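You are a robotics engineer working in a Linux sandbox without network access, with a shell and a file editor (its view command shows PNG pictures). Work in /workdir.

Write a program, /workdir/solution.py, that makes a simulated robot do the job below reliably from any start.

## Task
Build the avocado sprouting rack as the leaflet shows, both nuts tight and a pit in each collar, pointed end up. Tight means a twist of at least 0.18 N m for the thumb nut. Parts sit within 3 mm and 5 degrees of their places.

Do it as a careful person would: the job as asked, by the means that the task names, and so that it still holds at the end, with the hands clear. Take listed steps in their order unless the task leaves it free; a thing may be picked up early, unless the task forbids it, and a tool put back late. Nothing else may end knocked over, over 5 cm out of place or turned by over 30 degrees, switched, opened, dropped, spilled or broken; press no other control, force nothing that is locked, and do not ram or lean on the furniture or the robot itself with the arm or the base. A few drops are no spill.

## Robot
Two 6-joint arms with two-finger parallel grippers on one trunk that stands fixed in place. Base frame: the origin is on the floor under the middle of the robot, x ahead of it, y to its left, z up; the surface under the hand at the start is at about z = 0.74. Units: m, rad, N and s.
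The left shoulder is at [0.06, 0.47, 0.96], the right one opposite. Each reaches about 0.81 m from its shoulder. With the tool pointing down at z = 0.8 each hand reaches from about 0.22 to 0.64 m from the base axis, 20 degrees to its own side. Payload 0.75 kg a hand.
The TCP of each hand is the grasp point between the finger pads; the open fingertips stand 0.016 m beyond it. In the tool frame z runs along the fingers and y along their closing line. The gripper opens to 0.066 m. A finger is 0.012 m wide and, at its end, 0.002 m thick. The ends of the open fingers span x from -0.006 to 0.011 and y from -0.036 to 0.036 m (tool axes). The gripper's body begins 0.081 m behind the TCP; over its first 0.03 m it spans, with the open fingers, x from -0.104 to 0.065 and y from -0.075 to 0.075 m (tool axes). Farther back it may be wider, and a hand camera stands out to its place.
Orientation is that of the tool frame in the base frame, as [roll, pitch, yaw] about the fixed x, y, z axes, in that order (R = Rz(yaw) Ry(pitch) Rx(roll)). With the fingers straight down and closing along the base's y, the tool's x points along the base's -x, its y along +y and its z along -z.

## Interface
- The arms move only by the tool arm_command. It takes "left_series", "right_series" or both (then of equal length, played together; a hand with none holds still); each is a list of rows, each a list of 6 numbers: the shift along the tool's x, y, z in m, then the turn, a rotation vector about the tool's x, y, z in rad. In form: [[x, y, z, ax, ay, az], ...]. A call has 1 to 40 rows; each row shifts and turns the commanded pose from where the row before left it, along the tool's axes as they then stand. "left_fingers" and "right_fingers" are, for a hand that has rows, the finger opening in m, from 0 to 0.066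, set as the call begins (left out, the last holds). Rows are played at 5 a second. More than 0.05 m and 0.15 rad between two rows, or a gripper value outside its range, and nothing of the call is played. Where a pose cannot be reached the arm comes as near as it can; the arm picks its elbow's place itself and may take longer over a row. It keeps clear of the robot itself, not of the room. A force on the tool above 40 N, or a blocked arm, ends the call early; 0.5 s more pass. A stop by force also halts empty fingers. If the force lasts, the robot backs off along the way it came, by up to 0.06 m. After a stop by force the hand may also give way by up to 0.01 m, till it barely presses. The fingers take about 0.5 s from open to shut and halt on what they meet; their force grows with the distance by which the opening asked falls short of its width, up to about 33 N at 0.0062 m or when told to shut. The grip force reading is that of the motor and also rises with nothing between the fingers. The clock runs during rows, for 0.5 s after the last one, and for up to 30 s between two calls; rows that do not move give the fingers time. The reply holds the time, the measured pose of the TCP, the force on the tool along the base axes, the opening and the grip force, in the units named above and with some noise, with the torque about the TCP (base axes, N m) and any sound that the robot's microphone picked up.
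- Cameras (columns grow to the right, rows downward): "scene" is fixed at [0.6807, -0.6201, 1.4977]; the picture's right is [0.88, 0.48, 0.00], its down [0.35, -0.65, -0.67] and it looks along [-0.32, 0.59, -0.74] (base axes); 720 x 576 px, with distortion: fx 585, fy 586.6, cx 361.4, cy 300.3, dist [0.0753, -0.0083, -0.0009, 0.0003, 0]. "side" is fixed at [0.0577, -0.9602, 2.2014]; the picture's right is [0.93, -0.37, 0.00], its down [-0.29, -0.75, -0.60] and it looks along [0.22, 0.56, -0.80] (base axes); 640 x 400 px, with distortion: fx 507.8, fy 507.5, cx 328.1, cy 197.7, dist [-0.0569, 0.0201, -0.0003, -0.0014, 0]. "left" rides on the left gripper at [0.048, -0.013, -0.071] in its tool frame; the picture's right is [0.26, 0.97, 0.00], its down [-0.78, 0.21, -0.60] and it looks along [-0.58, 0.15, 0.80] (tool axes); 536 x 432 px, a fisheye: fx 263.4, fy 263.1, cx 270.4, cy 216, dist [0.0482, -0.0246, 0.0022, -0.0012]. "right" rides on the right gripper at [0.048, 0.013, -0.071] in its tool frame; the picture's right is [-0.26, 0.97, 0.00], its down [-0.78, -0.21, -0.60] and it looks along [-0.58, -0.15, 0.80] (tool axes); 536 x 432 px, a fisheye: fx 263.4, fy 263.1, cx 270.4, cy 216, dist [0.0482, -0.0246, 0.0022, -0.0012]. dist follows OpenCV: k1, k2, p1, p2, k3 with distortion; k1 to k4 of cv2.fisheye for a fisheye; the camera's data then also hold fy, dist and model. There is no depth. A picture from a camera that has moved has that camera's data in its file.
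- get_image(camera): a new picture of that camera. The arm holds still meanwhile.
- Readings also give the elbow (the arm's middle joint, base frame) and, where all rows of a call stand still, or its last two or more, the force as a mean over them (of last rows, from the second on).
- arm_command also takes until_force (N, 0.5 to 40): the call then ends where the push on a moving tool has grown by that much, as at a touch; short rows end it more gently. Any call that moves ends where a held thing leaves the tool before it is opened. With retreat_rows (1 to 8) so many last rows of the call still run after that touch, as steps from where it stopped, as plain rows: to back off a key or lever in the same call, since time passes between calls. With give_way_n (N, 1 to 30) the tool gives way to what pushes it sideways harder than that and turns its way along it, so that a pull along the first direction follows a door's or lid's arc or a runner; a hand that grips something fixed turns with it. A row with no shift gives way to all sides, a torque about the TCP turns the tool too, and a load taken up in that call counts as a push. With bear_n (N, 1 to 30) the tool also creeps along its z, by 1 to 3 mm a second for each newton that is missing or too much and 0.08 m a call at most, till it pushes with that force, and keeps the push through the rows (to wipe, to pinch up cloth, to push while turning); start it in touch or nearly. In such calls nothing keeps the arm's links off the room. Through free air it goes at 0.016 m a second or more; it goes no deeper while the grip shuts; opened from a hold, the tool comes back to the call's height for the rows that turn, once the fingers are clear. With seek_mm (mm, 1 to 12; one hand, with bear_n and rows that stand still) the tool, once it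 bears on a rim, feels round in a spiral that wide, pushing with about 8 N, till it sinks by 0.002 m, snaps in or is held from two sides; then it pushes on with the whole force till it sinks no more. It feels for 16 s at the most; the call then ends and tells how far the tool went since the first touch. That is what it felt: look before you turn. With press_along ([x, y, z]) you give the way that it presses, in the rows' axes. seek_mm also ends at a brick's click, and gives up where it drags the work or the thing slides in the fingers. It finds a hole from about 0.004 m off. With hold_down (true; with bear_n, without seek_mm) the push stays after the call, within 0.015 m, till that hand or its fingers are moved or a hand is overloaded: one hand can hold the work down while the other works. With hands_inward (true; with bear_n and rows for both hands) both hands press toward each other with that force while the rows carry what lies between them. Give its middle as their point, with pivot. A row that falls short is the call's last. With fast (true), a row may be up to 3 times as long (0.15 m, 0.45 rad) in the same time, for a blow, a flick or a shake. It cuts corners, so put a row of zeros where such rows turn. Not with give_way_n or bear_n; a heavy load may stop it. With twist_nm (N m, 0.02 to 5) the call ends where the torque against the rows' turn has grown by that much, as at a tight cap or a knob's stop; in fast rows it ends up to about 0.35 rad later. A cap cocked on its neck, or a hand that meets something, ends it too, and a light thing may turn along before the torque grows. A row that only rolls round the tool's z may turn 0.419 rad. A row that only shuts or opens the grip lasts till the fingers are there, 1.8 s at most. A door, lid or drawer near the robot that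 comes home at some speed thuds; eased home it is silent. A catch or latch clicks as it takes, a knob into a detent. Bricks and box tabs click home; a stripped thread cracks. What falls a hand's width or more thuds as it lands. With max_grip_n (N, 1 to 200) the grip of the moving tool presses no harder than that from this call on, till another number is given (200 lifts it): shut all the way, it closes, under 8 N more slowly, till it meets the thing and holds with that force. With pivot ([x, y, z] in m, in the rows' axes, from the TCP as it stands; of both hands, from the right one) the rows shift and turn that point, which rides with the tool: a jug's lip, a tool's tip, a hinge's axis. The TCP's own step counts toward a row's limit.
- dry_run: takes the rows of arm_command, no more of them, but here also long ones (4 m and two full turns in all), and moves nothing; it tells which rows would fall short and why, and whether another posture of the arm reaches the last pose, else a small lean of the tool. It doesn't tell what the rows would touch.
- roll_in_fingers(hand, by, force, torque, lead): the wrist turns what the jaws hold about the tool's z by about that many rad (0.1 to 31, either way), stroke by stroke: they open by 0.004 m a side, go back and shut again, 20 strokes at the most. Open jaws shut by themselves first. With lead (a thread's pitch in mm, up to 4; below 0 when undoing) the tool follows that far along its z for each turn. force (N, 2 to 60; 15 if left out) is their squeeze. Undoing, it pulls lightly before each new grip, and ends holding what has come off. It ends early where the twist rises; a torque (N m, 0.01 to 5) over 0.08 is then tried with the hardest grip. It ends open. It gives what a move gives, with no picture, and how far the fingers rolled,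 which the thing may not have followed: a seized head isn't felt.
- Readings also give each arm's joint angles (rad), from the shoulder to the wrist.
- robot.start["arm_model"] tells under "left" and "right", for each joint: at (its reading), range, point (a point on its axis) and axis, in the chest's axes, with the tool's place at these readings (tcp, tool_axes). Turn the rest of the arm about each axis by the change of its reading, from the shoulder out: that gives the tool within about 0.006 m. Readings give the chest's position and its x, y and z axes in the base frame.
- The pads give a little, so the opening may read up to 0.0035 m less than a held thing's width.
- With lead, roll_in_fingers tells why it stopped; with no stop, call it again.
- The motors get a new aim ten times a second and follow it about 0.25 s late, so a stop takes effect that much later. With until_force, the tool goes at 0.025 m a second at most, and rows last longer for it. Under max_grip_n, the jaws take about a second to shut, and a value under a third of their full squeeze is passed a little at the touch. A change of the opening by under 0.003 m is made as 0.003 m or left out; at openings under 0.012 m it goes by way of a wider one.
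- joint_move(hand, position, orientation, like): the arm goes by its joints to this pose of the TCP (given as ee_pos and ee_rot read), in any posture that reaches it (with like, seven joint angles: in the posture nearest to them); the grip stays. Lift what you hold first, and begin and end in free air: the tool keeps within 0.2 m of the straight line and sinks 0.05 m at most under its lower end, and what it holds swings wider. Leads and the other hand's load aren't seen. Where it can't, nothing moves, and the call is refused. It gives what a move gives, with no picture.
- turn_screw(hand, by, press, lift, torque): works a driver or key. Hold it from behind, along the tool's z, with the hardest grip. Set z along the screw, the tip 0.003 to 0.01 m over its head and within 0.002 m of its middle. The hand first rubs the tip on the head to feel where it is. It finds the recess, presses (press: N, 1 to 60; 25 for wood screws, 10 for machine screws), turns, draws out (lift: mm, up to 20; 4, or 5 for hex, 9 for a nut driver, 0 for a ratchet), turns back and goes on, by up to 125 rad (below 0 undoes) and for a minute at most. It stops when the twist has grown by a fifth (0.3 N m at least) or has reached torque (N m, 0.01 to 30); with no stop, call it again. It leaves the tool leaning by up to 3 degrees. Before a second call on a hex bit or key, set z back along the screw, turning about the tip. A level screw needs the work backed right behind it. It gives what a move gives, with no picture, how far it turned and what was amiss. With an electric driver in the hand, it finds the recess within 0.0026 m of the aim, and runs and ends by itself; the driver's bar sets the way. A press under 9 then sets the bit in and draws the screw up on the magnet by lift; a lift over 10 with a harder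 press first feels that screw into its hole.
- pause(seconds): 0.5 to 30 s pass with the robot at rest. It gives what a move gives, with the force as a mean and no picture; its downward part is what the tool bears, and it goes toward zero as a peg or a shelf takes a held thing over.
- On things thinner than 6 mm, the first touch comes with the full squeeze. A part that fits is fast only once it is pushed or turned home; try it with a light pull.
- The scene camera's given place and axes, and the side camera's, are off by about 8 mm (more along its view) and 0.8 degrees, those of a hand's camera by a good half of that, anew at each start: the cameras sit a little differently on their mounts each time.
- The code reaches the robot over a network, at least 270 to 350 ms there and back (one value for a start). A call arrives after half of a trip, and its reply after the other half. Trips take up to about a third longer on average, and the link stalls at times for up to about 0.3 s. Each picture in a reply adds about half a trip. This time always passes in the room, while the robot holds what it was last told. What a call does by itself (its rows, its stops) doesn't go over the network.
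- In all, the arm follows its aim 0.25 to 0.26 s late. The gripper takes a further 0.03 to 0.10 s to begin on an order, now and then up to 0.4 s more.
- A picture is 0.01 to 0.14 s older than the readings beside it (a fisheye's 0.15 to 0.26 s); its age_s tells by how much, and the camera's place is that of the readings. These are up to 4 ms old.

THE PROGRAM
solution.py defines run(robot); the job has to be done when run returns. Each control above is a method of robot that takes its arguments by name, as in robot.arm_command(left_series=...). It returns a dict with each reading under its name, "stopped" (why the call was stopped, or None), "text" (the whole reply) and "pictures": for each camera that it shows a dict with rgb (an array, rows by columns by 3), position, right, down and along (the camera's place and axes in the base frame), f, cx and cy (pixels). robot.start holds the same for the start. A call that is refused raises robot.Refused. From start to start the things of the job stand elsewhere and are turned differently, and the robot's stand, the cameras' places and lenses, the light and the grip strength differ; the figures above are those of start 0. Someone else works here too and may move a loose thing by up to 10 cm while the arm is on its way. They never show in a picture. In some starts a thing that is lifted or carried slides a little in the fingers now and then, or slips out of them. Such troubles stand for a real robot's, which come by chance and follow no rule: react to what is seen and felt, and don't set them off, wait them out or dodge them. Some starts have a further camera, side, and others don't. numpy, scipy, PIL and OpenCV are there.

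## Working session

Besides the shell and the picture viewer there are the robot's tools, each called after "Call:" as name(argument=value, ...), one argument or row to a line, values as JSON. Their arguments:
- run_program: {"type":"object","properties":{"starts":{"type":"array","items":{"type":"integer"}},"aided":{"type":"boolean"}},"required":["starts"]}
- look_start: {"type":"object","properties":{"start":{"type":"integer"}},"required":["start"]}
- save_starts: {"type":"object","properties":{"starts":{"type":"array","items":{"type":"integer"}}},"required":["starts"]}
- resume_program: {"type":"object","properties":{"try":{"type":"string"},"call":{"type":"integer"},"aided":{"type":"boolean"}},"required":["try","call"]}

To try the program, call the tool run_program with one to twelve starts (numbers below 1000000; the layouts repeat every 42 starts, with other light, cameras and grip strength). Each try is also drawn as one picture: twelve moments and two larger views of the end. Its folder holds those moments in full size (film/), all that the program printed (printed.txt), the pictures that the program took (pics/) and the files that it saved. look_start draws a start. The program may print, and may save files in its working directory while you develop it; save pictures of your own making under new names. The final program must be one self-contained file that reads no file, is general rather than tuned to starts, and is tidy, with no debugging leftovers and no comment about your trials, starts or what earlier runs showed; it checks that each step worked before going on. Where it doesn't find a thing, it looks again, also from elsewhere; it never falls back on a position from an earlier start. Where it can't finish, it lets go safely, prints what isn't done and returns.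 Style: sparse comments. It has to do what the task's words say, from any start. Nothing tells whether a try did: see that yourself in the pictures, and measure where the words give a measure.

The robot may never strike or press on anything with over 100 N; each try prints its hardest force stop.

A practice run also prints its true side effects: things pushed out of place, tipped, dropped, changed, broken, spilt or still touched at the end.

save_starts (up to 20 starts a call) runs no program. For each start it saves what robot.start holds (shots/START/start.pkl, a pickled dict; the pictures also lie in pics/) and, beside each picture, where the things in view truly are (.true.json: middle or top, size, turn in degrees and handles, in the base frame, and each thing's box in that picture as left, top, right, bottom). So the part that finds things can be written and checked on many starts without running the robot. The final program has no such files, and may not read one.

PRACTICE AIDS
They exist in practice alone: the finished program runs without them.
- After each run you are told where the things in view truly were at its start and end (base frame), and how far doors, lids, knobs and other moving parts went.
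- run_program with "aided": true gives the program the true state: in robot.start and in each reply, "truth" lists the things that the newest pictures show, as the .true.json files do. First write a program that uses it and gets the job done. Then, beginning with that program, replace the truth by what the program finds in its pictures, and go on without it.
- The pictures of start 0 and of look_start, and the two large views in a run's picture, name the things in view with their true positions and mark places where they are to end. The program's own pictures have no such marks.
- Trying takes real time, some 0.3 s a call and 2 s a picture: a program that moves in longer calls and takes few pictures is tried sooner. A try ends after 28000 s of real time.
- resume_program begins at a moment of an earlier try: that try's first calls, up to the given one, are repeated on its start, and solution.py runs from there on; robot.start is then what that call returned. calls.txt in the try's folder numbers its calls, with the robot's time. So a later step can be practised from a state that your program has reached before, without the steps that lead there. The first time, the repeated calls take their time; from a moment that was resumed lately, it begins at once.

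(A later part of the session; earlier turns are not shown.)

View /workdir/tmp/a.png

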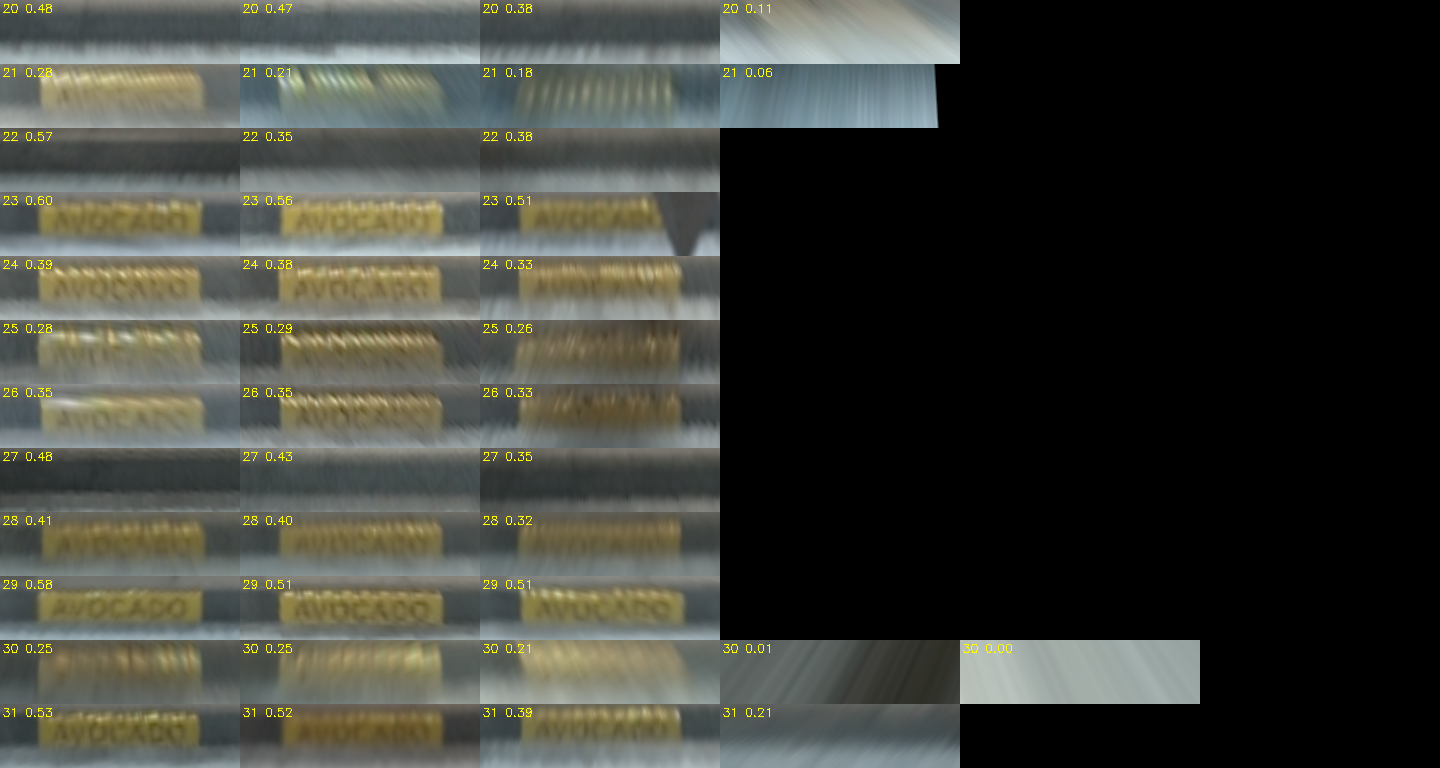

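Call:
look_start(
  start=27,
)

```text
t: 0.0
left_ee_pos: [0.3373, 0.1048, 0.9958]
left_ee_rot: [3.124, -0.013, 3.14]
left_contact_force: [-0.2, -1.5, -0.4]
left_torque: [0.02, 0.0, -0.01]
left_grip_width: 0.066
left_grip_force: 0.0
left_joint angles: [0.922, 0.37, 0.0, 1.278, 0.0, 1.515, 0.918]
left_elbow: [0.1591, 0.3398, 1.2182]
right_ee_pos: [0.4035, -0.218, 0.9923]
right_ee_rot: [-3.129, -0.018, -3.136]
right_contact_force: [0.0, -0.1, 0.8]
right_torque: [0.02, -0.02, 0.01]
right_grip_width: 0.066
right_grip_force: 0.1
right_joint angles: [0.632, 0.255, 0.0, 1.461, 0.002, 1.447, 0.625]
right_elbow: [0.168, -0.3909, 1.235]
chest position: [-0.0, 0.0001, 0.9599]
chest axes: [[1.0, 0.0004, 0.0], [-0.0004, 1.0, 0.0], [0.0, 0.0, 1.0]]
pictures: runs/035_start27/pics/000_scene.png, runs/035_start27/pics/000_right.png, runs/035_start27/pics/000_left.png, runs/035_start27/pics/000_side.png
```

View /workdir/runs/035_start27/pics/000_scene.png

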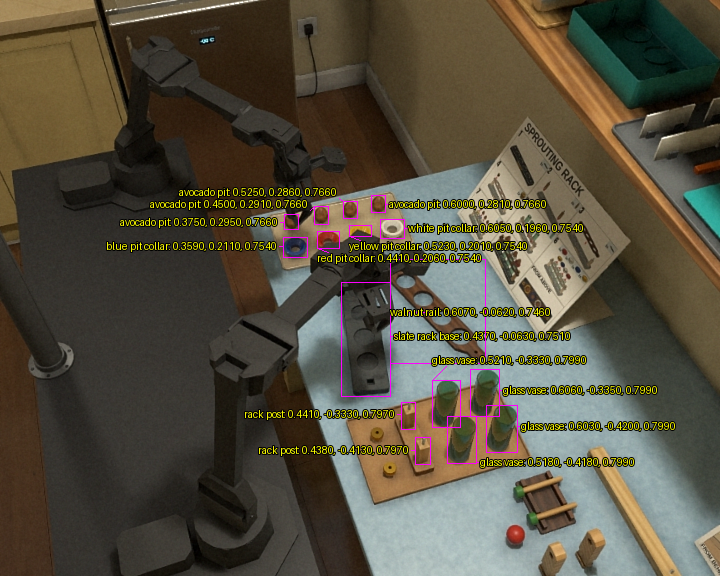

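```bash
cd /workdir; python3 - <<'E'
import cv2,glob,numpy as np
# the leaflet in every new layout: best hand picture, matched to the reference leaflet
ref=cv2.resize(cv2.imread('tmp/leaf.png'),(420,300),interpolation=cv2.INTER_AREA);S=cv2.SIFT_create();kr,dr=S.detectAndCompute(ref,None);T=[]
for s in range(20,32):
    F=sorted(glob.glob(f'runs/034_start{s}/pics/*.png'),key=lambda f:int(f.split('/')[-1].split('_')[0]))[:40];best=(0,)
    for f in F:
        im=cv2.resize(cv2.imread(f),None,fx=2,fy=2,interpolation=cv2.INTER_CUBIC);k,d=S.detectAndCompute(im,None)
        if d is None: continue
        m=[a for a,b in cv2.BFMatcher().knnMatch(dr,d,k=2) if a.distance<.8*b.distance]
        if len(m)<10: continue
        H,ok=cv2.findHomography(np.float32([k[a.trainIdx].pt for a in m]),np.float32([kr[a.queryIdx].pt for a in m]),cv2.RANSAC,6)
        if H is not None and ok.sum()>best[0]: best=(ok.sum(),im,H)
    t=cv2.warpPerspective(best[1],best[2],(420,300))[120:,140:].copy();cv2.putText(t,str(s),(4,18),0,.6,(0,0,255),2);T.append(cv2.resize(t,None,fx=1.35,fy=1.35))
cv2.imwrite('tmp/b.png',np.vstack([np.hstack(T[i:i+4]) for i in (0,4,8)]))
E
```

```text
(no output)
```

View /workdir/tmp/b.png

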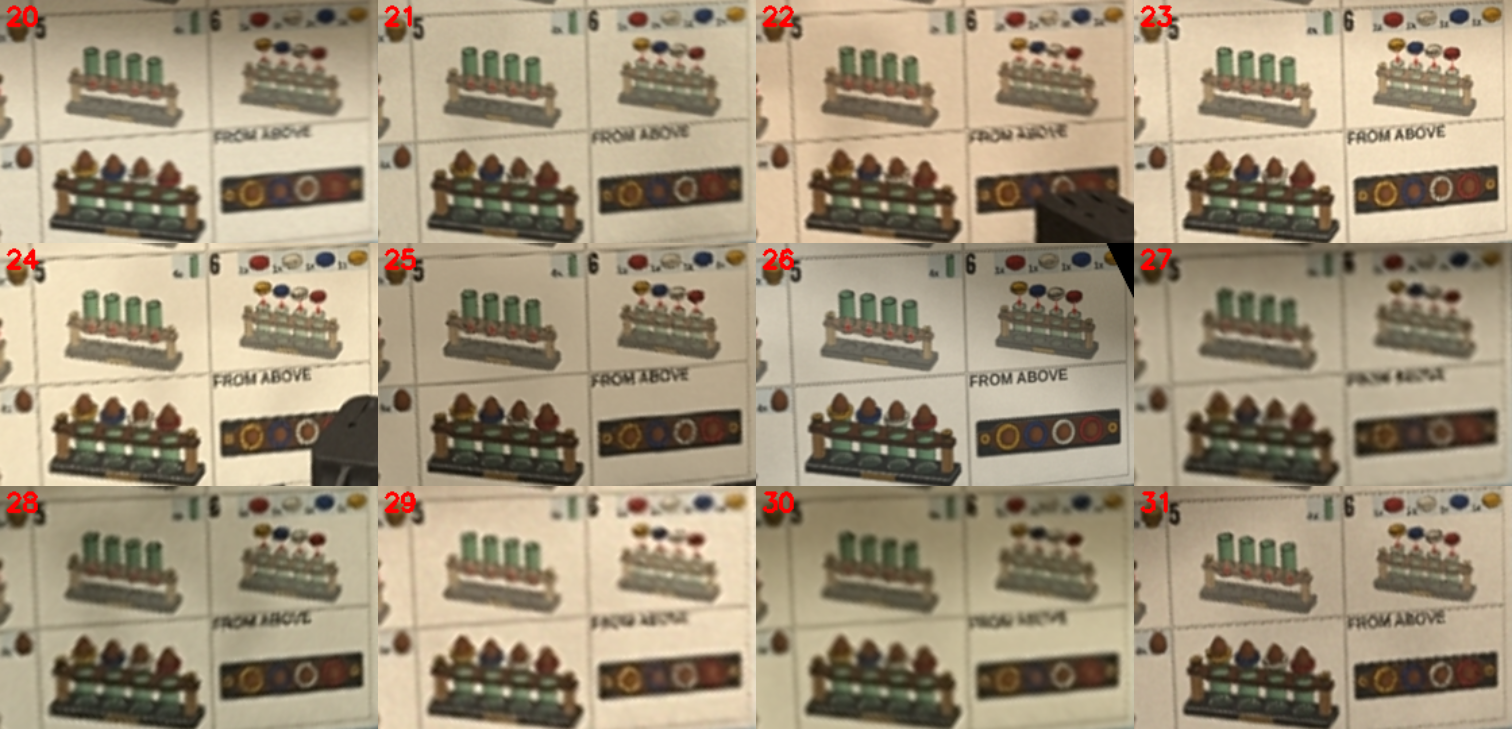

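```bash
cd /workdir; wc -l src/*; cat src/i_scene.py; cat dev/g22.py
```

```text
   187 src/a_geom.py
    42 src/b_errors.py
   163 src/c_arm.py
   111 src/d_view.py
   149 src/e_slam.py
   121 src/f_shapes.py
    24 src/f_shapez.py
   129 src/g_fit.py
   159 src/h_find.py
   294 src/i_scene.py
   229 src/j_plan.py
   457 src/k_job.py
  2065 total
# ---------------------------------------------------------------- the scene

PARTS = {"base": 1, "rail": 1, **dict.fromkeys(COLLARS, 1), "pit": 4, "vase": 4, "post": 2, "nut": 2}
SWAY = {BASE: 0.5, RAIL: 0.5, PIT: 15}
THREAD, PITCH = 6 * MM, 1 * MM

# In mm and degrees: how deep a part goes in, how true it is aimed, its play, and how far off it may be found to sit.
Fit = collections.namedtuple("Fit", "depth aim play off lean")
FITS = {POST: Fit(15, 0.7, 0.8, 4.5, 4), RAIL: Fit(21, 0.8, 0.8, 4.5, 4), NUT: Fit(4, 0.7, 1, 4.5, 15),
        VASE: Fit(77, 0.9, 0.6, 3.2, 4), COLLAR: Fit(8, 1, 1.5, 3, 4), PIT: Fit(2, 0.6, 1, 6, 25)}


class Seat:
    """Where a part goes in the rack, as a point (in mm) of each part that bears it."""

    def __init__(self, kind, anchors, thing=None):
        self.kind, self.anchors, self.thing = kind, anchors, thing
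        self.fit = FITS.get(SHAPES[kind])
        self.tries, self.run, self.finished = 0, 0.0, False

    @property
    def supports(self):
        return [seat.thing for seat in self.anchors]

    @property
    def foot(self):
        return next(iter(self.anchors)).foot if self.anchors else self.thing

    @property
    def pose(self):
        points = [(seat.thing or seat).pose @ (np.array(point) * MM) for seat, point in self.anchors.items()]
        along = self.foot.pose.R.T @ (points[-1] - points[0])
        yaw = np.arctan2(along[1], along[0]) if norm(along) > 0.1 else 0
        return Pose(np.mean(points, 0) - UP * min(self.run, THREAD), self.foot.pose.R @ rot_z(yaw))

    @property
    def done(self):
        return self.thing is not None and (self.finished or self.kind not in ("nut", "pit"))

    def lean(self, thing):
        return (self.pose.inv @ thing.pose).lean / DEG

    def holds(self, thing, share=1.0):
        """Whether a part sits here, within a share of what is allowed; after many tries a little more will do."""
        off, share = (self.pose.inv @ thing.middle - thing.shape.box.mean(0)) / MM, share + 0.1 * max(self.tries - 2, 0)
        height = max(off[2], 0) if thing.shape is NUT else abs(off[2])
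        return max(norm(off[:2]), height) < self.fit.off * share and self.lean(thing) < self.fit.lean * share

    def take(self, thing):
        lower = (self.pose.p - thing.pose.p)[2]
        if thing.shape is NUT and abs(lower) > 2.5 * MM:
            self.run = np.clip(min(self.run, THREAD) + lower, 0, THREAD)
        if thing.shape is PIT:
            self.finished &= self.lean(thing) < 7
        else:
            thing.pose = Pose([*thing.middle[:2], self.pose.p[2]], self.pose.R)
        self.thing, thing.seat = thing, self

    def clear(self):
        self.thing.seat = None
        self.thing, self.run, self.finished = None, 0.0, False


class Spot:
    """A place on the table where a part waits for the other hand, or for a better hold."""

    supports, fit = (), Fit(0, 3, 0, 0, 0)

    def __init__(self, pose):
        self.pose, self.tries = pose, 0


def leaflet(base):
    """The rack's seats in the order of the leaflet's steps."""
    foot = Seat("base", {}, base)
    posts = [Seat("post", {foot: (x, 0, 7.3)}) for x in SOCKETS]
    rail = Seat("rail", {post: (0, 0, 75.6) for post in posts})
    nuts = [Seat("nut", {post: (0, 0, 93.1)}) for post in posts]
    vases = [Seat("vase", {foot: (x, 0, 16.7), rail: (x, 0, -66.2)}) for x in SLOTS]
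    collars = [Seat(colour, {vase: (0, 0, 102.9)}) for colour, vase in zip(COLLARS, vases)]
    pits = [Seat("pit", {collars[i]: (0, 0, 8.5)}) for i in (1, 2, 0, 3)]
    return [*posts, rail, *nuts, *vases, *collars, *pits]


def standing(thing, scale=1):
    """How far a thing that stands still may be from where it is thought to be."""
    if thing.shape is BASE:
        return spread(0.02, 0.005)
    if thing.seat:
        play, top = thing.seat.fit.play, UP * thing.shape.height
        return spread([play, play, 0.2], [0.02, 0.02, 0.3]) if thing.shape is RAIL else spread([play, play, 0.2], [0.3, 0.3, 1.5], lever=-top)
    tilt, yaw = (0.1, 0.8) if thing.shape is RAIL else (0.3, 1.5)
    return spread([2.5 * scale, 2.5 * scale, 0.7], [tilt, tilt, yaw * scale], lever=thing.pose.p - thing.middle)


def let_go(thing, seated):
    """Ever wider spreads for how far a thing may be from where it was set down."""
    lever = thing.pose.p - thing.middle
    if not seated:
        return [spread([shift, shift, 2], [0.2, 0.2, 3], lever=lever) for shift in (2, 6)]
    if thing.shape is PIT:
        return [spread(0.8, [tilt, tilt, 0.1], lever=-BALL) for tilt in (6, 15, 35)]
    return [spread([1.5, 1.5, 2], 3, lever=lever)]


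class Scene:
    """What is known about the table: its height and bare places, the parts, and whatever else stands on it."""

    def __init__(self):
        self.things, self.table, self.clutter, self.bare = [], TABLE, None, None
        self.lost = [Thing(kind, SHAPES[kind], None) for kind, count in PARTS.items() for _ in range(count)]
        self.base, self.home, self.up, self.astray = self.lost[0], None, UP, False
        self.robot = [Thing("robot", TRUNK, Pose())] + [Thing("robot", COLUMN, Pose(shoulder(hand))) for hand in SIDE]

    @property
    def rack(self):
        return [self.base] + [thing for thing in self.things if thing.seat]

    def of(self, kind):
        return [thing for thing in self.things if thing.kind == kind]

    def bears(self, thing):
        return any(other.seat and thing in other.seat.supports for other in self.things)

    def lose(self, thing):
        say('   lost', thing.kind, (thing.pose.p / MM).round(), round(thing.support, 2), thing.seen, round(thing.tint, 2))  # dev
        if thing.seat:
            thing.seat.clear()
        if thing in self.things:
            self.things.remove(thing)
            self.lost.append(thing)

    def carry(self, change):
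        for thing in self.rack:
            thing.pose = change @ thing.pose

    def level(self, pose):
        return Pose(pose.p, turn(np.cross(UP, self.up)) @ rot_z(pose.yaw))

    def rebase(self, pose):
        """Puts the base, with all that stands in it, flat on the table at a new place."""
        self.home = self.level(pose)
        self.carry(self.home.change_from(self.base.pose))

    def tumbled(self, views):
        """Yields pits at all leans in the collars that seem to hold an unknown one."""
        for collar in (thing for thing in self.things if thing.shape is COLLAR):
            pit = Thing("pit", PIT, collar.pose.shifted(UP * 7.5 * MM))
            if not overlaps(pit, self.things) and tint(pit, views, self.things) > 0.2:
                yield pit
                yield from (Thing("pit", PIT, Pose(pit.pose @ BALL - R @ BALL, R)) for R in aslant())

    def discover(self, views, least, doubt=0.0, kinds=PARTS):
        """Finds lost things; the farther from where one was last, the better it has to fit, by a doubt for each metre."""
        def merit(thing, fit):
            return fit.merit - (doubt * norm(fit.middle - thing.middle) if thing.pose else 0)

        fallen = self.bare is not None
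        for kind in kinds:
            lost = [thing for thing in self.lost if thing.kind == kind]
            if not lost:
                continue
            heights = self.table + np.array([4, 21])[:1 + (fallen and kind != "base")] * MM
            fits = find(kind, len(lost), heights, fallen, views, self.things)
            guesses = [thing for thing in lost if thing.pose] + (list(self.tumbled(views)) if fallen and kind == "pit" else [])
            fits += [fit for guess in guesses for fit in verify(guess, SWAY.get(guess.shape, 4), views, self.things)]
            fits = [fit for fit in fits if fit.hull[:, 2].min() > self.table - 0.008]
            for thing, fit in sorted(itertools.product(lost, fits), key=lambda pair: -merit(*pair)):
                if thing in self.lost and merit(thing, fit) > least and not overlaps(fit, self.things):
                    if fallen: say('   found', kind, (fit.pose.p / MM).round(), round(fit.pose.lean / DEG), round(fit.support, 2), round(fit.tint, 2), sorted((round(float(merit(thing, f)), 2) for f in fits), reverse=True)[:6])  # dev
                    thing.support, thing.tint, thing.seen = fit.support, fit.tint, fit.seen  # dev
                    if thing is self.base and fallen:
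                        self.rebase(fit.pose)
                    else:
                        thing.pose = fit.pose
                    self.lost.remove(thing)
                    self.things.append(thing)

    def map(self, views, landmarks):
        """Takes the table's height and slope from the parts, and notes what else stands on it."""
        rows = [np.array([t.pose.p for t in self.things if t.shape is shape]).reshape(-1, 3) for shape in (COLLAR, PIT)]
        x, _, z = np.vstack([row - row.sum(0) / max(len(row), 1) for row in rows]).T
        self.up = unit(np.cross([1, 0, x @ z / (x @ x + 0.01)], self.base.pose.R[:, 0]))
        self.up, self.table = self.up * np.sign(self.up[2]), self.base.pose.p[2] - 0.3 * MM
        self.rebase(self.base.pose)
        for pit in self.of("pit"):
            pit.pose = self.level(pit.pose).shifted(pit.middle - self.level(pit.pose) @ PIT.box.mean(0))
        for a, b in itertools.combinations([post.pose.p for post in self.of("post")], 2):
            if abs(norm(b - a) - 0.08) < 4 * MM and min(a[2], b[2]) > self.table + 6 * MM:
                self.things.append(Thing("holder", HOLDER, upright((a + b) / 2, np.arctan2(*(b - a)[1::-1]))))
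        apart = np.min([t.shape.distance(t.pose.inv @ landmarks, holes=False) for t in self.things], 0) > 0.015
        high = landmarks[apart & (landmarks[:, 2] > self.table + 0.025) & (landmarks[:, 0] > 0.35)]
        self.clutter = KDTree(high[KDTree(high).query(high, 4)[0][:, -1] < 0.04])
        bare = cv2.blur(likeness("table", grid(*BENCH, self.table), views), (3, 3)) > 0.35
        self.bare = cv2.distanceTransform(np.pad(np.uint8(bare), 1), cv2.DIST_L2, 5)[1:-1, 1:-1] * CELL

    def match(self, view, pivot, start, root):
        """How the rack has to be moved to fit a view, or None; notes whether the view shows that it is elsewhere."""
        rack = Sketch([thing for thing in self.rack if thing.shape is not VASE], pivot, view, self.things)
        rack.pose = start @ rack.pose
        search(rack, [view], root)
        refine({rack: root}, [view])
        change, fits = rack.pose.change_from(Pose(pivot)), rack.support > 0.38
        say(f'      align {root[0, 0] / MM:.1f} {rack.support:.2f}/{rack.seen}', ((change @ pivot - pivot) / MM).round(1), (turn_of(change.R) / DEG).round(1), ((self.base.pose.p - self.home.p) / MM).round(1))  # dev
        self.astray = rack.seen >= 160 and not fits
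        return change if rack.seen >= 40 and fits else None

    def align(self, views, pivot):
        """Shifts the rack to where the first view shows it, and the other views till they agree."""
        for scale, trust in ((1, 0.2), (4, 1)):
            root = spread([2.5 * scale, 2.5 * scale, 1.5], [0.02, 0.02, 0.5 * scale])
            if change := self.match(views[0], pivot, self.home.change_from(self.base.pose), root):
                self.carry(change)
                self.home = self.home.plus(trust * self.base.pose.minus(self.home))
            if not self.astray:
                break
        for view in views[1:]:
            if not self.astray and (change := self.match(view, pivot, Pose(), spread(3, 0.4))):
                view.pose = change.inv @ view.pose

    def fit(self, roots, views):
        """Updates those of the things that the pictures show; seated ones are sought round their seats."""
        before, views = {thing: thing.pose for thing in roots}, [copy.copy(view) for view in views]
        for thing, root in roots.items():
            if thing.seat:
                thing.pose = thing.seat.pose
            search(thing, views, root, self.things)
        refine(roots, views, self.things)
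        for thing in roots:
            thing.tint = tint(thing, views, self.things)
        show(roots, before, views, self.things)  # dev
        for thing in roots:
            if not thing.present or thing is self.base:
                thing.pose = before[thing]

    def locate(self, thing, roots, views, supports=()):
        """Fits a thing and what bears it, over ever wider spreads till the fit is good; False where it is not there."""
        if supports or thing in self.rack:
            views = [copy.copy(view) for view in views]
            self.align(views, thing.middle)
        start, best = thing.pose, (0, None)
        for root in roots:
            thing.pose = start
            self.fit({**{support: standing(support) for support in supports}, thing: root}, views)
            if thing.present and thing.support > best[0] + 0.04:
                best = thing.support, thing.pose, thing.seen, thing.tint
            if best[0] > 0.56:
                break
        if best[1]:
            thing.support, thing.pose, thing.seen, thing.tint = best
        return bool(best[1])

    def review(self, things, views):
        """Takes things for lost that pictures ought to show and don't, and for loose where they sit askew."""
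        for thing in things:
            close, seat = [view for view in nearest(views, thing.middle, 4) if norm(view.pose.p - thing.middle) < 0.35], thing.seat
            if len(close) >= 2:
                found = self.locate(thing, let_go(thing, True) if seat else [standing(thing)], close, seat.supports if seat else ())
                if seat: report('  review', thing, seat)  # dev
                if thing.gone:
                    self.lose(thing)
                elif seat and found and seat.holds(thing, 1.25):
                    seat.take(thing)
                elif seat and found and thing.shape is not NUT:
                    seat.clear()

    def clearance(self, points, room=0, without=(), also=()):
        """The least distance, up to 4 cm, from points to anything, lost things at their last places included."""
        gap = np.minimum(points[:, 2] - self.table, 0.04)
        if self.clutter is not None:
            gap = np.minimum(gap, self.clutter.query(points, distance_upper_bound=0.06)[0] - 0.015)
        for thing in [t for t in self.things + self.lost if t.pose and t not in without] + self.robot + list(also):
            local = thing.pose.inv @ points
            near = (abs(local - np.clip(local, *thing.shape.box)) < 0.04).all(1)
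            if near.any():
                gap[near] = np.minimum(gap[near], thing.shape.distance(local[near]))
        return (gap - room).min()

    def spots(self, thing, R, count):
        """Bare places for a thing that is turned so, as close as can be to both shoulders."""
        def free(place):
            foot = (outline + place) * [1, 1, 0] + UP * (self.table + 0.01)
            cells = np.clip((foot[:, :2] - BENCH[0]) / CELL + 0.5, 0, np.array(self.bare.shape) - 1).astype(int)
            return self.bare[tuple(cells.T)].min() > 0.018 and all(t.distance(foot).min() > 0.025 for t in self.things if t is not thing)

        outline, places = resting(thing.shape, R, 0 * UP) @ thing.shape.hull, grid(*BENCH, self.table)[::3, ::3][self.bare[::3, ::3] > 0.028]
        far = np.max([norm(places - shoulder(hand)) for hand in SIDE], 0)
        found = []
        for place in places[np.argsort(np.maximum(far, 0.6) + 0.2 * abs(places[:, 0] - 0.35) + 0.1 * abs(places[:, 1]))]:
            if len(found) < count and all(norm(place - other) > 0.04 for other in found) and free(place):
                found.append(place)
        return [Spot(resting(thing.shape, R, place)) for place in found]


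from rv import *
rows=[];tones=[]
for run in [f'034_start{s}' for s in range(20,32)]:
    c=cks(run);J=job(run,c[1]);V=views(run,J,0,90);B=J.scene.base
    x,z=np.meshgrid(np.arange(-60,60,.5),np.arange(26,-6,-.5));T=[]
    for s in (-1,1):
        P=B.pose@(np.dstack([x,0*x+39*s,z])*MM);c0=P[32,120];n=B.pose.R[:,1]*s
        W=sorted([v for v in V if v.shows(v.project(P[16:48:8,60:180:20])).all()],key=lambda v:-(unit(v.pose.p-c0)@n)/norm(v.pose.p-c0))[:3]
        for v in W:
            f=unit(v.pose.p-c0)@n;im=np.uint8(255*(v.colours(v.project(P))/255)**.7)[...,::-1].copy();cv2.putText(im,f'{run[-2:]} {f:.2f}',(2,12),0,.4,(0,255,255),1);T.append(im*np.uint8(f>0))
        T+=[0*T[0]]*(3-len(W))
    rows.append(np.hstack(T))
cv2.imwrite('/workdir/tmp/a.png',np.vstack(rows))
```

```bash
cd /workdir; cat src/k_job.py
```

```text
# ---------------------------------------------------------------- the job

# Tool poses (x, y towards the own side, z, heading, tilt) from which each hand surveys the table.
SURVEY = [(0.33, 0.17, 1.0, 0, 0), (0.33, 0.36, 0.98, 0, 0), (0.4, 0.42, 0.97, 50, 15), (0.52, 0.36, 0.98, -40, 10),
          (0.52, 0.25, 0.97, 10, 30), (0.4, 0.22, 0.96, 90, 0), (0.42, 0.1, 0.96, 120, 5), (0.45, 0.02, 0.95, 50, 35),
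          (0.36, 0.0, 0.95, 10, 20), (0.34, 0.08, 0.95, -45, 0), (0.3, 0.2, 0.95, -90, 0), (0.3, 0.3, 0.95, -20, 25),
          (0.3, 0.28, 1.05, 40, -20), (0.45, 0.33, 0.95, 150, 0), (0.4, 0.15, 0.94, 70, 40), (0.34, 0.33, 1.0, 30, 0)]
TIGHT = 0.28
STEPS, TROUBLES = 180, 30


def lookouts(hand, swing=0):
    return [within_reach(hand, tool_pose([x, -SIDE[hand] * y, z], SIDE[hand] * (heading + swing) * DEG, tilt * DEG))
            for x, y, z, heading, tilt in SURVEY]


def ring(pose, radius, z=0.0):
    a = np.arange(8) * np.pi / 4
    return pose @ np.c_[radius * np.cos(a), radius * np.sin(a), np.full(8, z)]


class Job:
    def __init__(self, robot):
        self.rig, self.scene = Rig(robot), Scene()
        self.arms, self.planner, self.seats = self.rig.arms, Planner(self.scene), leaflet(self.scene.base)
        self.focus, self.stop, self.troubles, self.fruitless = np.array([0.45, 0, TABLE]), None, 0, 0

    def other(self, arm):
        return self.arms[OTHER[arm.hand]]

    def is_loose(self, thing):
        return thing in self.scene.things and thing not in self.scene.rack and all(arm.held is not thing for arm in self.arms.values())

    def travel(self, arm, goal):
        try:
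            arm.follow(self.planner.route(arm, goal, self.other(arm).limbs)[1], fingers=None if arm.held else OPEN)
        except NoWay:
            self.planner.tried.append(goal)
            raise

    def park(self, arm):
        home = tool_pose([0.3, -0.38 * SIDE[arm.hand], 1.02], 0)
        if not arm.held and norm(home.minus(arm.pose)) > 0.03:
            self.travel(arm, home)

    # ------------------------------------------------------------ looking

    def look(self, arm):
        return View(self.rig.picture(arm.hand), arm)

    def tour(self, arm, poses):
        views = []
        self.park(self.other(arm))
        for pose in poses:
            higher = (within_reach(arm.hand, pose.shifted(UP * z)) for z in (0, 0.03))
            if pose := next((p for p in higher if self.planner.has_room(p, self.other(arm).limbs)), None):
                with contextlib.suppress(NoWay):
                    self.travel(arm, pose)
                    views.append(self.look(arm))
        return views

    def survey(self):
        """Calibrates the arms and finds all parts, looking from other angles while some are missing."""
        views = []
        for arm in self.arms.values():
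            arm.move(tool_pose([*arm.pose.p[:2], max(1.02, arm.pose.p[2])], 0))
        for swing in (0, -25, 25):
            latest = [view for hand, arm in self.arms.items() for view in self.tour(arm, lookouts(hand, swing + 5 * self.troubles))]
            views += latest
            landmarks = Calibration(views, {hand: arm.errors for hand, arm in self.arms.items()}).points
            for hand, arm in self.arms.items():
                own = [view for view in views if view.hand == hand]
                arm.white = table_colour(own)
                for view in own:
                    view.white = arm.white
            self.scene.discover(latest, FAIR if swing else SURE)
            if not self.scene.lost:
                break
        if self.scene.base in self.scene.lost:
            raise Failed("the base is missing")
        self.scene.map(views, landmarks)

    def look_again(self):
        """Checks the parts round the place of a trouble, and searches ever farther for those that are gone."""
        def remoteness(option):
            offset = (option[1] @ option[0].errors.mount).inv @ self.focus
            return norm(offset) + 0.4 * norm(unit(offset) - unit(np.array([0, -0.3, 1])))

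        scene, views, swing = self.scene, [], (self.troubles % 3 - 1) * 20
        least = FAIR if self.fruitless > 1 else SURE
        options = sorted(((arm, pose) for arm in self.arms.values() if not arm.held for pose in lookouts(arm.hand, swing)), key=remoteness)
        for batch, doubt in ((options[:5], 0.6), (options[5:12], 0.6), (options[12:], 0.1)):
            for arm in self.arms.values():
                poses = [pose for owner, pose in batch if owner is arm]
                views += self.tour(arm, poses) if poses else []
            scene.review(scene.of("base"), views)
            scene.discover(views, least, doubt, ["base"])
            if scene.of("base"):
                tops = [t for t in scene.things if t.kind in PARTS and (self.is_loose(t) or t.seat and not scene.bears(t))]
                scene.review([t for t in tops if norm((t.middle - self.focus)[:2]) < 0.15], views)
                scene.discover(views, least, doubt)
            if not scene.lost:
                break
        self.fruitless = self.fruitless + 1 if scene.lost else 0

    def measure(self, arm, stop, watcher=None):
        """Finds how the held part sits in the fingers and where its seat is; False where the part is not made out."""
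        if not arm.holding:
            raise Slipped(f"the {name(arm.held.kind)} has left the fingers")
        views = [self.look(a) for a in (arm, watcher) if a]
        thing, tool = arm.held, arm.errors.tool(views[0].q)
        thing.pose = tool @ arm.hold.inv
        slides = ((1.5, 0.1 if thing.shape is PIT else 2), (4, 5), (9, 12))
        roots = [spread([shift, 0.6, shift], np.minimum(angle, [0.8, 90, 0.8]), tool.R, thing.pose.p - tool @ PAD) for shift, angle in slides]
        found = self.scene.locate(thing, roots, views, stop.supports)
        arm.hold = thing.pose.inv @ tool
        for support in stop.supports:
            if support.gone or self.scene.astray:
                raise Missing(support)
        return found

    def watch(self, arm, seat, goal):
        """Brings the free hand to where it sees the part go in, if there is such a place."""
        thing, watcher, depth, place = arm.held, self.other(arm), seat.fit.depth * MM, seat.pose
        others = [Thing("hand", gripper(66), goal(z)) for z in (depth + 0.005, 0, 0.04, 0.08)] + arm.limbs
        eyes = [goal(depth) @ arm.errors.mount.p]
        if thing.shape is RAIL:
            place, eyes = place @ Pose([-np.sign(arm.hold.p[0] + SIDE[arm.hand] * MM) * SOCKETS[1] * MM, 0, 0]), []
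        points = np.vstack([ring(place, min(thing.shape.box[1, 1], 0.02), depth + z) for z in (2 * MM, 0.02)])
        with contextlib.suppress(NoWay):
            watcher.follow(self.planner.viewpoint(watcher, points, [thing, *seat.supports], others, eyes, 15 if thing.shape is PIT else 30))
            return watcher

    def inspect(self, seat):
        """Looks at a pit along both diagonals of the rack, where no other pit is behind it."""
        pit, views, self.focus = seat.thing, [], seat.pose.p
        for arm in sorted(self.arms.values(), key=lambda arm: norm(arm.pose.p - self.focus))[::-1]:
            self.park(self.other(arm))
            across = seat.pose @ [1, SIDE[arm.hand], 0]
            arm.follow(self.planner.viewpoint(arm, ring(seat.pose, 0.015, 0.025), [pit], self.other(arm).limbs, [across], 15))
            views.append(self.look(arm))
        self.scene.review([other for other in self.scene.of("pit") if other.seat and other is not pit], views)
        found = self.scene.locate(pit, let_go(pit, True), views, seat.supports)
        report('  inspected', pit, seat)  # dev
        if not (found and pit.support > 0.52 and seat.holds(pit)):
            seat.clear()
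            raise Missing(pit)

    # ------------------------------------------------------------ taking and setting down

    def reach(self, arm, thing, hold):
        """Brings the open fingers down round a part."""
        self.focus, tool = thing.pose.p, thing.pose @ hold
        above = thing.hull[:, 2].max() + 0.022 - (tool @ TIP)[2]
        self.park(self.other(arm))
        self.travel(arm, within_reach(arm.hand, tool.shifted(UP * above)))
        roots = [standing(thing, scale) for scale in ((1,) if thing.seat else (1, 3))]
        if not self.scene.locate(thing, roots, [self.look(arm)]) and (thing.gone or not thing.seat):
            raise Missing(thing)
        tool = thing.pose @ hold
        close = within_reach(arm.hand, tool.shifted(UP * (above - 0.015)))
        arm.move(close, 0.01, fingers=opening(span(thing.shape, hold)))
        arm.settle(close, 2 * MM, tries=3)
        arm.move(tool.shifted(UP * 2 * MM), 0.008)
        arm.settle(tool.shifted(UP * MM), 0.9 * MM, tries=5)

    def grip(self, arm, thing, hold, force):
        arm.fingers(0, 6, max_grip_n=force)
        say('    shut', arm.width, arm.reading('grip_force'))  # dev
        if abs(arm.width - span(thing.shape, hold)) > 5 * MM:
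            raise Missing(thing)

    def pick(self, arm, thing, hold):
        self.reach(arm, thing, hold)
        self.grip(arm, thing, hold, GRIPS[thing.shape].force)
        off = (arm.pose.inv @ (thing.pose @ hold @ PAD))[1]
        arm.held, arm.hold, self.stop = thing, thing.pose.inv @ arm.pose @ Pose([0, off, 0]), None
        self.lift(arm)

    def lift(self, arm):
        """Draws the held part straight up till it is free."""
        heights = np.arange(0.025, 0.11, 0.01)
        free = (z for z in heights if self.scene.clearance(arm.held.hull + UP * z, without=[arm.held]) > 4 * MM)
        arm.rise(next(free, heights[0]), 0.005)

    def deliver(self, arm, stops):
        """Sets the held part down at the best of the stops, and looks how it has come to stand."""
        thing, planned = arm.held, arm.hold
        _, stop, turned = self.planner.delivery(arm.hand, thing, planned, stops)
        if stop is None:
            raise Failed(f"the {name(thing.kind)} cannot be set down as it is held")
        say(f'  deliver {thing.kind} by {arm.hand} to', (stop.pose.p / MM).round(), f'cost {_:.1f}', 'seat' if stop.supports else f'spot lean {stop.pose.lean / DEG:.0f}')  # dev

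        def goal(height):
            return (stop.pose @ turned @ arm.hold).shifted(UP * height)

        self.focus, self.stop = stop.pose.p, stop
        stop.tries += 1
        self.park(self.other(arm))
        self.travel(arm, within_reach(arm.hand, goal(max(stop.fit.depth * MM + 0.012, 0.036 * bool(stop.supports)))))
        watcher = self.watch(arm, stop, goal) if stop.supports else None
        if not self.measure(arm, stop, watcher) and stop.supports:
            raise Missing(thing)
        if norm(arm.hold.minus(planned) * ([1] * 3 + [0.08] * 3)) > 0.011:
            say('   slid', arm.hold.minus(planned))  # dev
            return
        if thing.shape is PIT and stop.supports:
            self.bed(arm, stop, goal, watcher)
            self.release(arm)
            stop.take(thing)
            return
        self.insert(arm, stop, goal, watcher)
        self.release(arm)
        thing.pose = (stop.pose @ turned).shifted((thing.pose.p - stop.pose.p) * [1, 1, 0] * (not stop.supports))
        found = self.scene.locate(thing, let_go(thing, stop.supports), [self.look(a) for a in (arm, watcher) if a], stop.supports)
        report('  placed', thing, stop)  # dev
        if not found:
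            raise Missing(thing)

    def align(self, arm, seat, goal, height, watcher, feet):
        """Holds a part just over its seat, and looks at both."""
        arm.move(goal(height), 0.005)
        arm.settle(goal(height), 2 * seat.fit.aim * MM, arm.hold.inv @ feet, 3)
        self.measure(arm, seat, watcher)

    def bed(self, arm, seat, goal, watcher):
        """Lowers a pit into its collar and wriggles it down; one that rides high would roll askew when let go."""
        foot = np.zeros((1, 3))
        self.align(arm, seat, goal, 7 * MM, watcher, foot)
        arm.settle(goal(3 * MM), seat.fit.aim * MM, arm.hold.inv @ foot)
        arm.move(goal(0), 0.003, free=False)
        for force in (3, 4):
            arm.press(force, 0.14 * np.sin(np.r_[0, 0, np.linspace(0, 4 * np.pi, 21), 0]))
            if (arm.held.pose.p - seat.pose.p)[2] < 0.9 * MM:
                break

    def insert(self, arm, stop, goal, watcher):
        """Lowers the held part; where it catches, lifts it a little, looks, and aims anew."""
        thing, depth, aim = arm.held, stop.fit.depth * MM, stop.fit.aim * MM
        feet, level = np.array([[x * MM, 0, 0] for x in (SOCKETS if thing.shape is RAIL else [0])]), depth
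        # A part that meets a rim slides away from the shoulder, so it is aimed a little short.
        short = unit((shoulder(arm.hand) - stop.pose.p) * [1, 1, 0]) * 0.6 * stop.fit.play * MM
        for attempt in range(6):
            if stop.supports:
                self.align(arm, stop, goal, level + 5 * MM, watcher, feet)
            astray = short + rot_z(2.4 * (attempt + 4 * self.troubles))[:, 0] * aim * (attempt > 1)
            arm.settle(goal(level + 3 * MM).shifted(astray), aim, arm.hold.inv @ feet)
            self.sink(arm, goal(0).shifted(astray), level)
            if not stop.supports:
                return
            self.measure(arm, stop, watcher)
            gap = (stop.pose.inv @ (thing.pose @ feet))[:, 2].max()
            say('    gap', ((thing.pose @ feet - stop.pose @ feet) / MM).round(1).ravel())  # dev
            if gap < (2.3 + 0.15 * attempt) * MM:
                return
            level = depth if gap > depth - 4 * MM else gap
        raise Failed(f"the {name(thing.kind)} does not go in")

    def sink(self, arm, bottom, level):
        """Goes down by steps, till the part meets something."""
        calm = arm.reading("contact_force")[2]
        steps = sorted({h for h in (level - 5 * MM, level - 11 * MM, level - 17 * MM, min(level - 5 * MM, 6 * MM)) if h > 3 * MM})
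        for height in steps[::-1] + [-2.5 * MM, -4.5 * MM]:
            arm.move(bottom.shifted(UP * height), 0.003, free=False)
            left, push = arm.pose @ PAD - bottom @ PAD, arm.reading("contact_force")[2] - calm
            say(f'    sunk to {height / MM:.0f}:', (left / MM).round(1), round(push, 1), arm.reading('contact_force'))  # dev
            if push > 5 or left[2] < 0.3 * MM:
                break
        arm.relax()

    def release(self, arm):
        thing, arm.held = arm.held, None
        arm.fingers(opening(arm.width))
        self.leave(arm, thing)

    def leave(self, arm, thing):
        arm.rise(thing.hull[:, 2].max() + 0.01 - (arm.pose @ TIP)[2], 0.008)
        arm.rise(0.012, fingers=OPEN)

    def tighten(self, seat):
        """Runs a nut down with a light grip, then wrings it with a hard one till the twist has stopped the hand twice."""
        nut = seat.thing
        hand, hold, headings = self.planner.stroke(nut)
        say(f'tighten by {hand} tilt {180 - hold.lean / DEG:.0f} arc {len(headings) * 5 - 5}')  # dev
        arm, first, arc = self.arms[hand], headings[0], headings[0] - headings[-1]
        pace, lead = 0.3 if hold.lean > 3.1 else 0.15, PITCH / (2 * np.pi) + 0.6 * MM / arc
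        snug, stops, slips, unseen = False, 0, 0, 0

        def tools(start, end, step, lead=0.0):
            angles = np.linspace(start, end, 2 + int(abs(end - start) / step))[1:]
            return [upright(nut.pose.p - UP * lead * angle, first - angle) @ hold for angle in angles]

        def wring(twist):
            """Turns bit by bit while the nut runs free, since slipping fingers walk off it; whether it holds."""
            calm = arm.reading("torque")[2]
            for start, end in itertools.pairwise(np.arange(0, arc, 0.35)):
                arm.trace(tools(start, end, 0.05, lead), free=False, twist_nm=twist)
                say('      wrung', round(arm.reading('torque')[2] - calm, 2), ((arm.pose @ PAD - nut.pose @ hold @ PAD) / MM).round(1), arm.reading('contact_force'))  # dev
                if arm.reading("torque")[2] - calm > 0.13 or norm((arm.pose @ PAD - nut.pose @ hold @ PAD)[:2]) > 3 * MM:
                    return True
            return False

        self.reach(arm, nut, upright((0, 0, 0), first - seat.pose.yaw) @ hold)
        for _ in range(int(9 * 2 * np.pi / arc) + 16):
            ahead = (THREAD - 0.3 * MM - seat.run) / PITCH * 2 * np.pi
            hard = snug or ahead < 0.5
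            self.grip(arm, nut, hold, 200 if hard else GRIPS[NUT].force)
            try:
                if hard:
                    snug = wring(max(TIGHT - 0.015 * slips, 0.21))
                    stops, slips = (stops, slips + 1) if snug else (0, 0)
                else:
                    arm.trace(tools(0, min(arc, ahead), pace, lead), free=False, fast=True, twist_nm=0.13)
            except Twisted:
                snug, stops = True, stops + hard
            except Slipped:
                snug = True
            say('    stroke', hard, stops, slips, arm.reading('torque'), arm.reading('contact_force'), ((arm.pose.inv @ (nut.pose @ hold @ PAD) - PAD) / MM).round(1))  # dev
            arm.fingers(NUT_OPENING)
            arm.rest()
            turned, tight = wrap(first - arc / 2 - (arm.pose @ hold.inv).yaw) + arc / 2, stops >= 2 or slips >= 10
            views = [self.look(arm)] if tight else []
            arm.trace(tools(turned, 0, pace), fast=True)
            seat.run, unseen = seat.run + PITCH * turned / (2 * np.pi), unseen + turned
            nut.pose = Pose([*nut.pose.p[:2], seat.pose.p[2]], nut.pose.R)
            if snug or unseen > 3:
                if not self.scene.locate(nut, [spread([1, 1, 1.5 if tight else 0.2], 0.3)], [self.look(arm)] + views):
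                    raise Missing(nut)
                say('    height', ((seat.pose.inv @ nut.pose.p) / MM).round(1), round(seat.run / MM, 1))  # dev
                seat.take(nut)
                unseen = 0
            seat.finished = tight and seat.run > THREAD - 2 * MM
            if tight:
                break
            arm.settle(upright(nut.pose.p, first) @ hold, 1.5 * MM, PAD[None], 3)
        self.leave(arm, nut)
        if not seat.finished:
            raise Failed("the nut does not get tight")

    def straighten(self, seat):
        """Sets a pit anew if it leans."""
        self.inspect(seat)
        seat.finished = seat.lean(seat.thing) < np.interp(seat.tries, [2, 7], [3.3, 4.6])
        if not seat.finished:
            seat.clear()
            self.fetch(seat)

    # ------------------------------------------------------------ the whole job

    def fetch(self, seat):
        thing, hand, hold, stops = self.planner.plan(list(filter(self.is_loose, self.scene.of(seat.kind))), seat)
        self.pick(self.arms[hand], thing, hold)
        self.deliver(self.arms[hand], stops)

    def first_open(self):
        """The first seat whose step is not done, after noting the parts that have come to sit in theirs."""
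        for seat in self.seats:
            for thing in self.scene.of(seat.kind):
                if not seat.thing and self.is_loose(thing) and seat.holds(thing):
                    seat.take(thing)
            if not seat.done:
                return seat

    def set_down(self, arm, due=None):
        """Gets rid of what a hand still holds: into its seat if that is due, but after two tries onto the table."""
        seat = next(seat for seat in self.seats if seat.kind == arm.held.kind and not seat.thing)
        self.deliver(arm, self.planner.onward(arm, seat, seat is due and seat.tries % 3 != 2))

    def advance(self):
        """Takes the job one leg further; False where it is done."""
        checkpoint(self)  # dev
        if self.scene.bare is None:
            self.survey()
            return True
        if self.scene.base in self.scene.lost:
            raise Missing(self.scene.base)
        seat, holder = self.first_open(), next((arm for arm in self.arms.values() if arm.held), None)
        if holder:
            self.set_down(holder, seat)
        elif seat and not seat.thing:
            self.fetch(seat)
        elif seat:
            (self.tighten if seat.kind == "nut" else self.straighten)(seat)
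        return bool(holder or seat)

    def free(self, arm):
        """Gets a hand out of touch after a trouble, and notes what it has lost."""
        thing, scene = arm.held, self.scene
        arm.rest()
        if thing:
            arm.fingers(0, 5)
            if not arm.holding:
                floor = self.focus[2] if norm((thing.pose.p - self.focus)[:2]) < 0.015 else scene.table
                arm.held, thing.pose = None, thing.pose.shifted(UP * (floor - thing.hull[:, 2].min()))
                self.focus = thing.pose.p
                scene.lose(thing)
            elif self.stop in self.seats and self.stop.holds(thing, 0.7):
                self.release(arm)
            else:
                self.lift(arm)
        points, room = arm.bulk()
        if arm.held or scene.clearance(arm.pose @ points, room) < 0.012:
            if not arm.held:
                arm.fingers(arm.width + 0.012 * (0.004 < arm.width and arm.reading("grip_force") > 5))
            arm.rise(max(scene.table + 0.2 - arm.pose.p[2], 0.02), 0.01)

    def recover(self, trouble):
        scene = self.scene
        self.planner.tried += [arm.pose for arm in self.arms.values()]
        for arm in self.arms.values():
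            self.free(arm)
        if scene.bare is not None:
            if isinstance(trouble, Missing) and self.is_loose(trouble.thing):
                scene.lose(trouble.thing)
            if not self.seats[2].thing and self.stop in self.seats:
                scene.lose(scene.base)
            self.look_again()

    def build(self):
        trouble = None
        for _ in range(STEPS):
            try:
                if trouble:
                    self.recover(trouble)
                    trouble = None
                if not self.advance():
                    return
            except Failed as failure:
                trouble, self.troubles = failure, self.troubles + 1
                print(f"Trouble: {trouble}.")
                say('TROUBLE', trouble)  # dev
                if self.troubles == TROUBLES:
                    return

    def wind_up(self):
        """Lets go of everything, draws the hands back, and tells what is not done."""
        for arm in self.arms.values():
            with contextlib.suppress(Failed):
                self.free(arm)
            for _ in range(3):
                with contextlib.suppress(Failed):
                    if arm.held:
                        self.set_down(arm)
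        for arm in [*self.arms.values()] * 2:
            with contextlib.suppress(Failed):
                self.park(arm)
        faults = {"nut": "tight", "pit": "upright"}
        left = [f"a {name(seat.kind)} is not {faults[seat.kind] if seat.thing else 'in its place'}" for seat in self.seats if not seat.done]
        print(f"Not done: {'; '.join(left)}." if left else "The rack is built.")


def run(robot):
    job = Job(robot)
    try:
        job.build()
    finally:
        job.wind_up()
```

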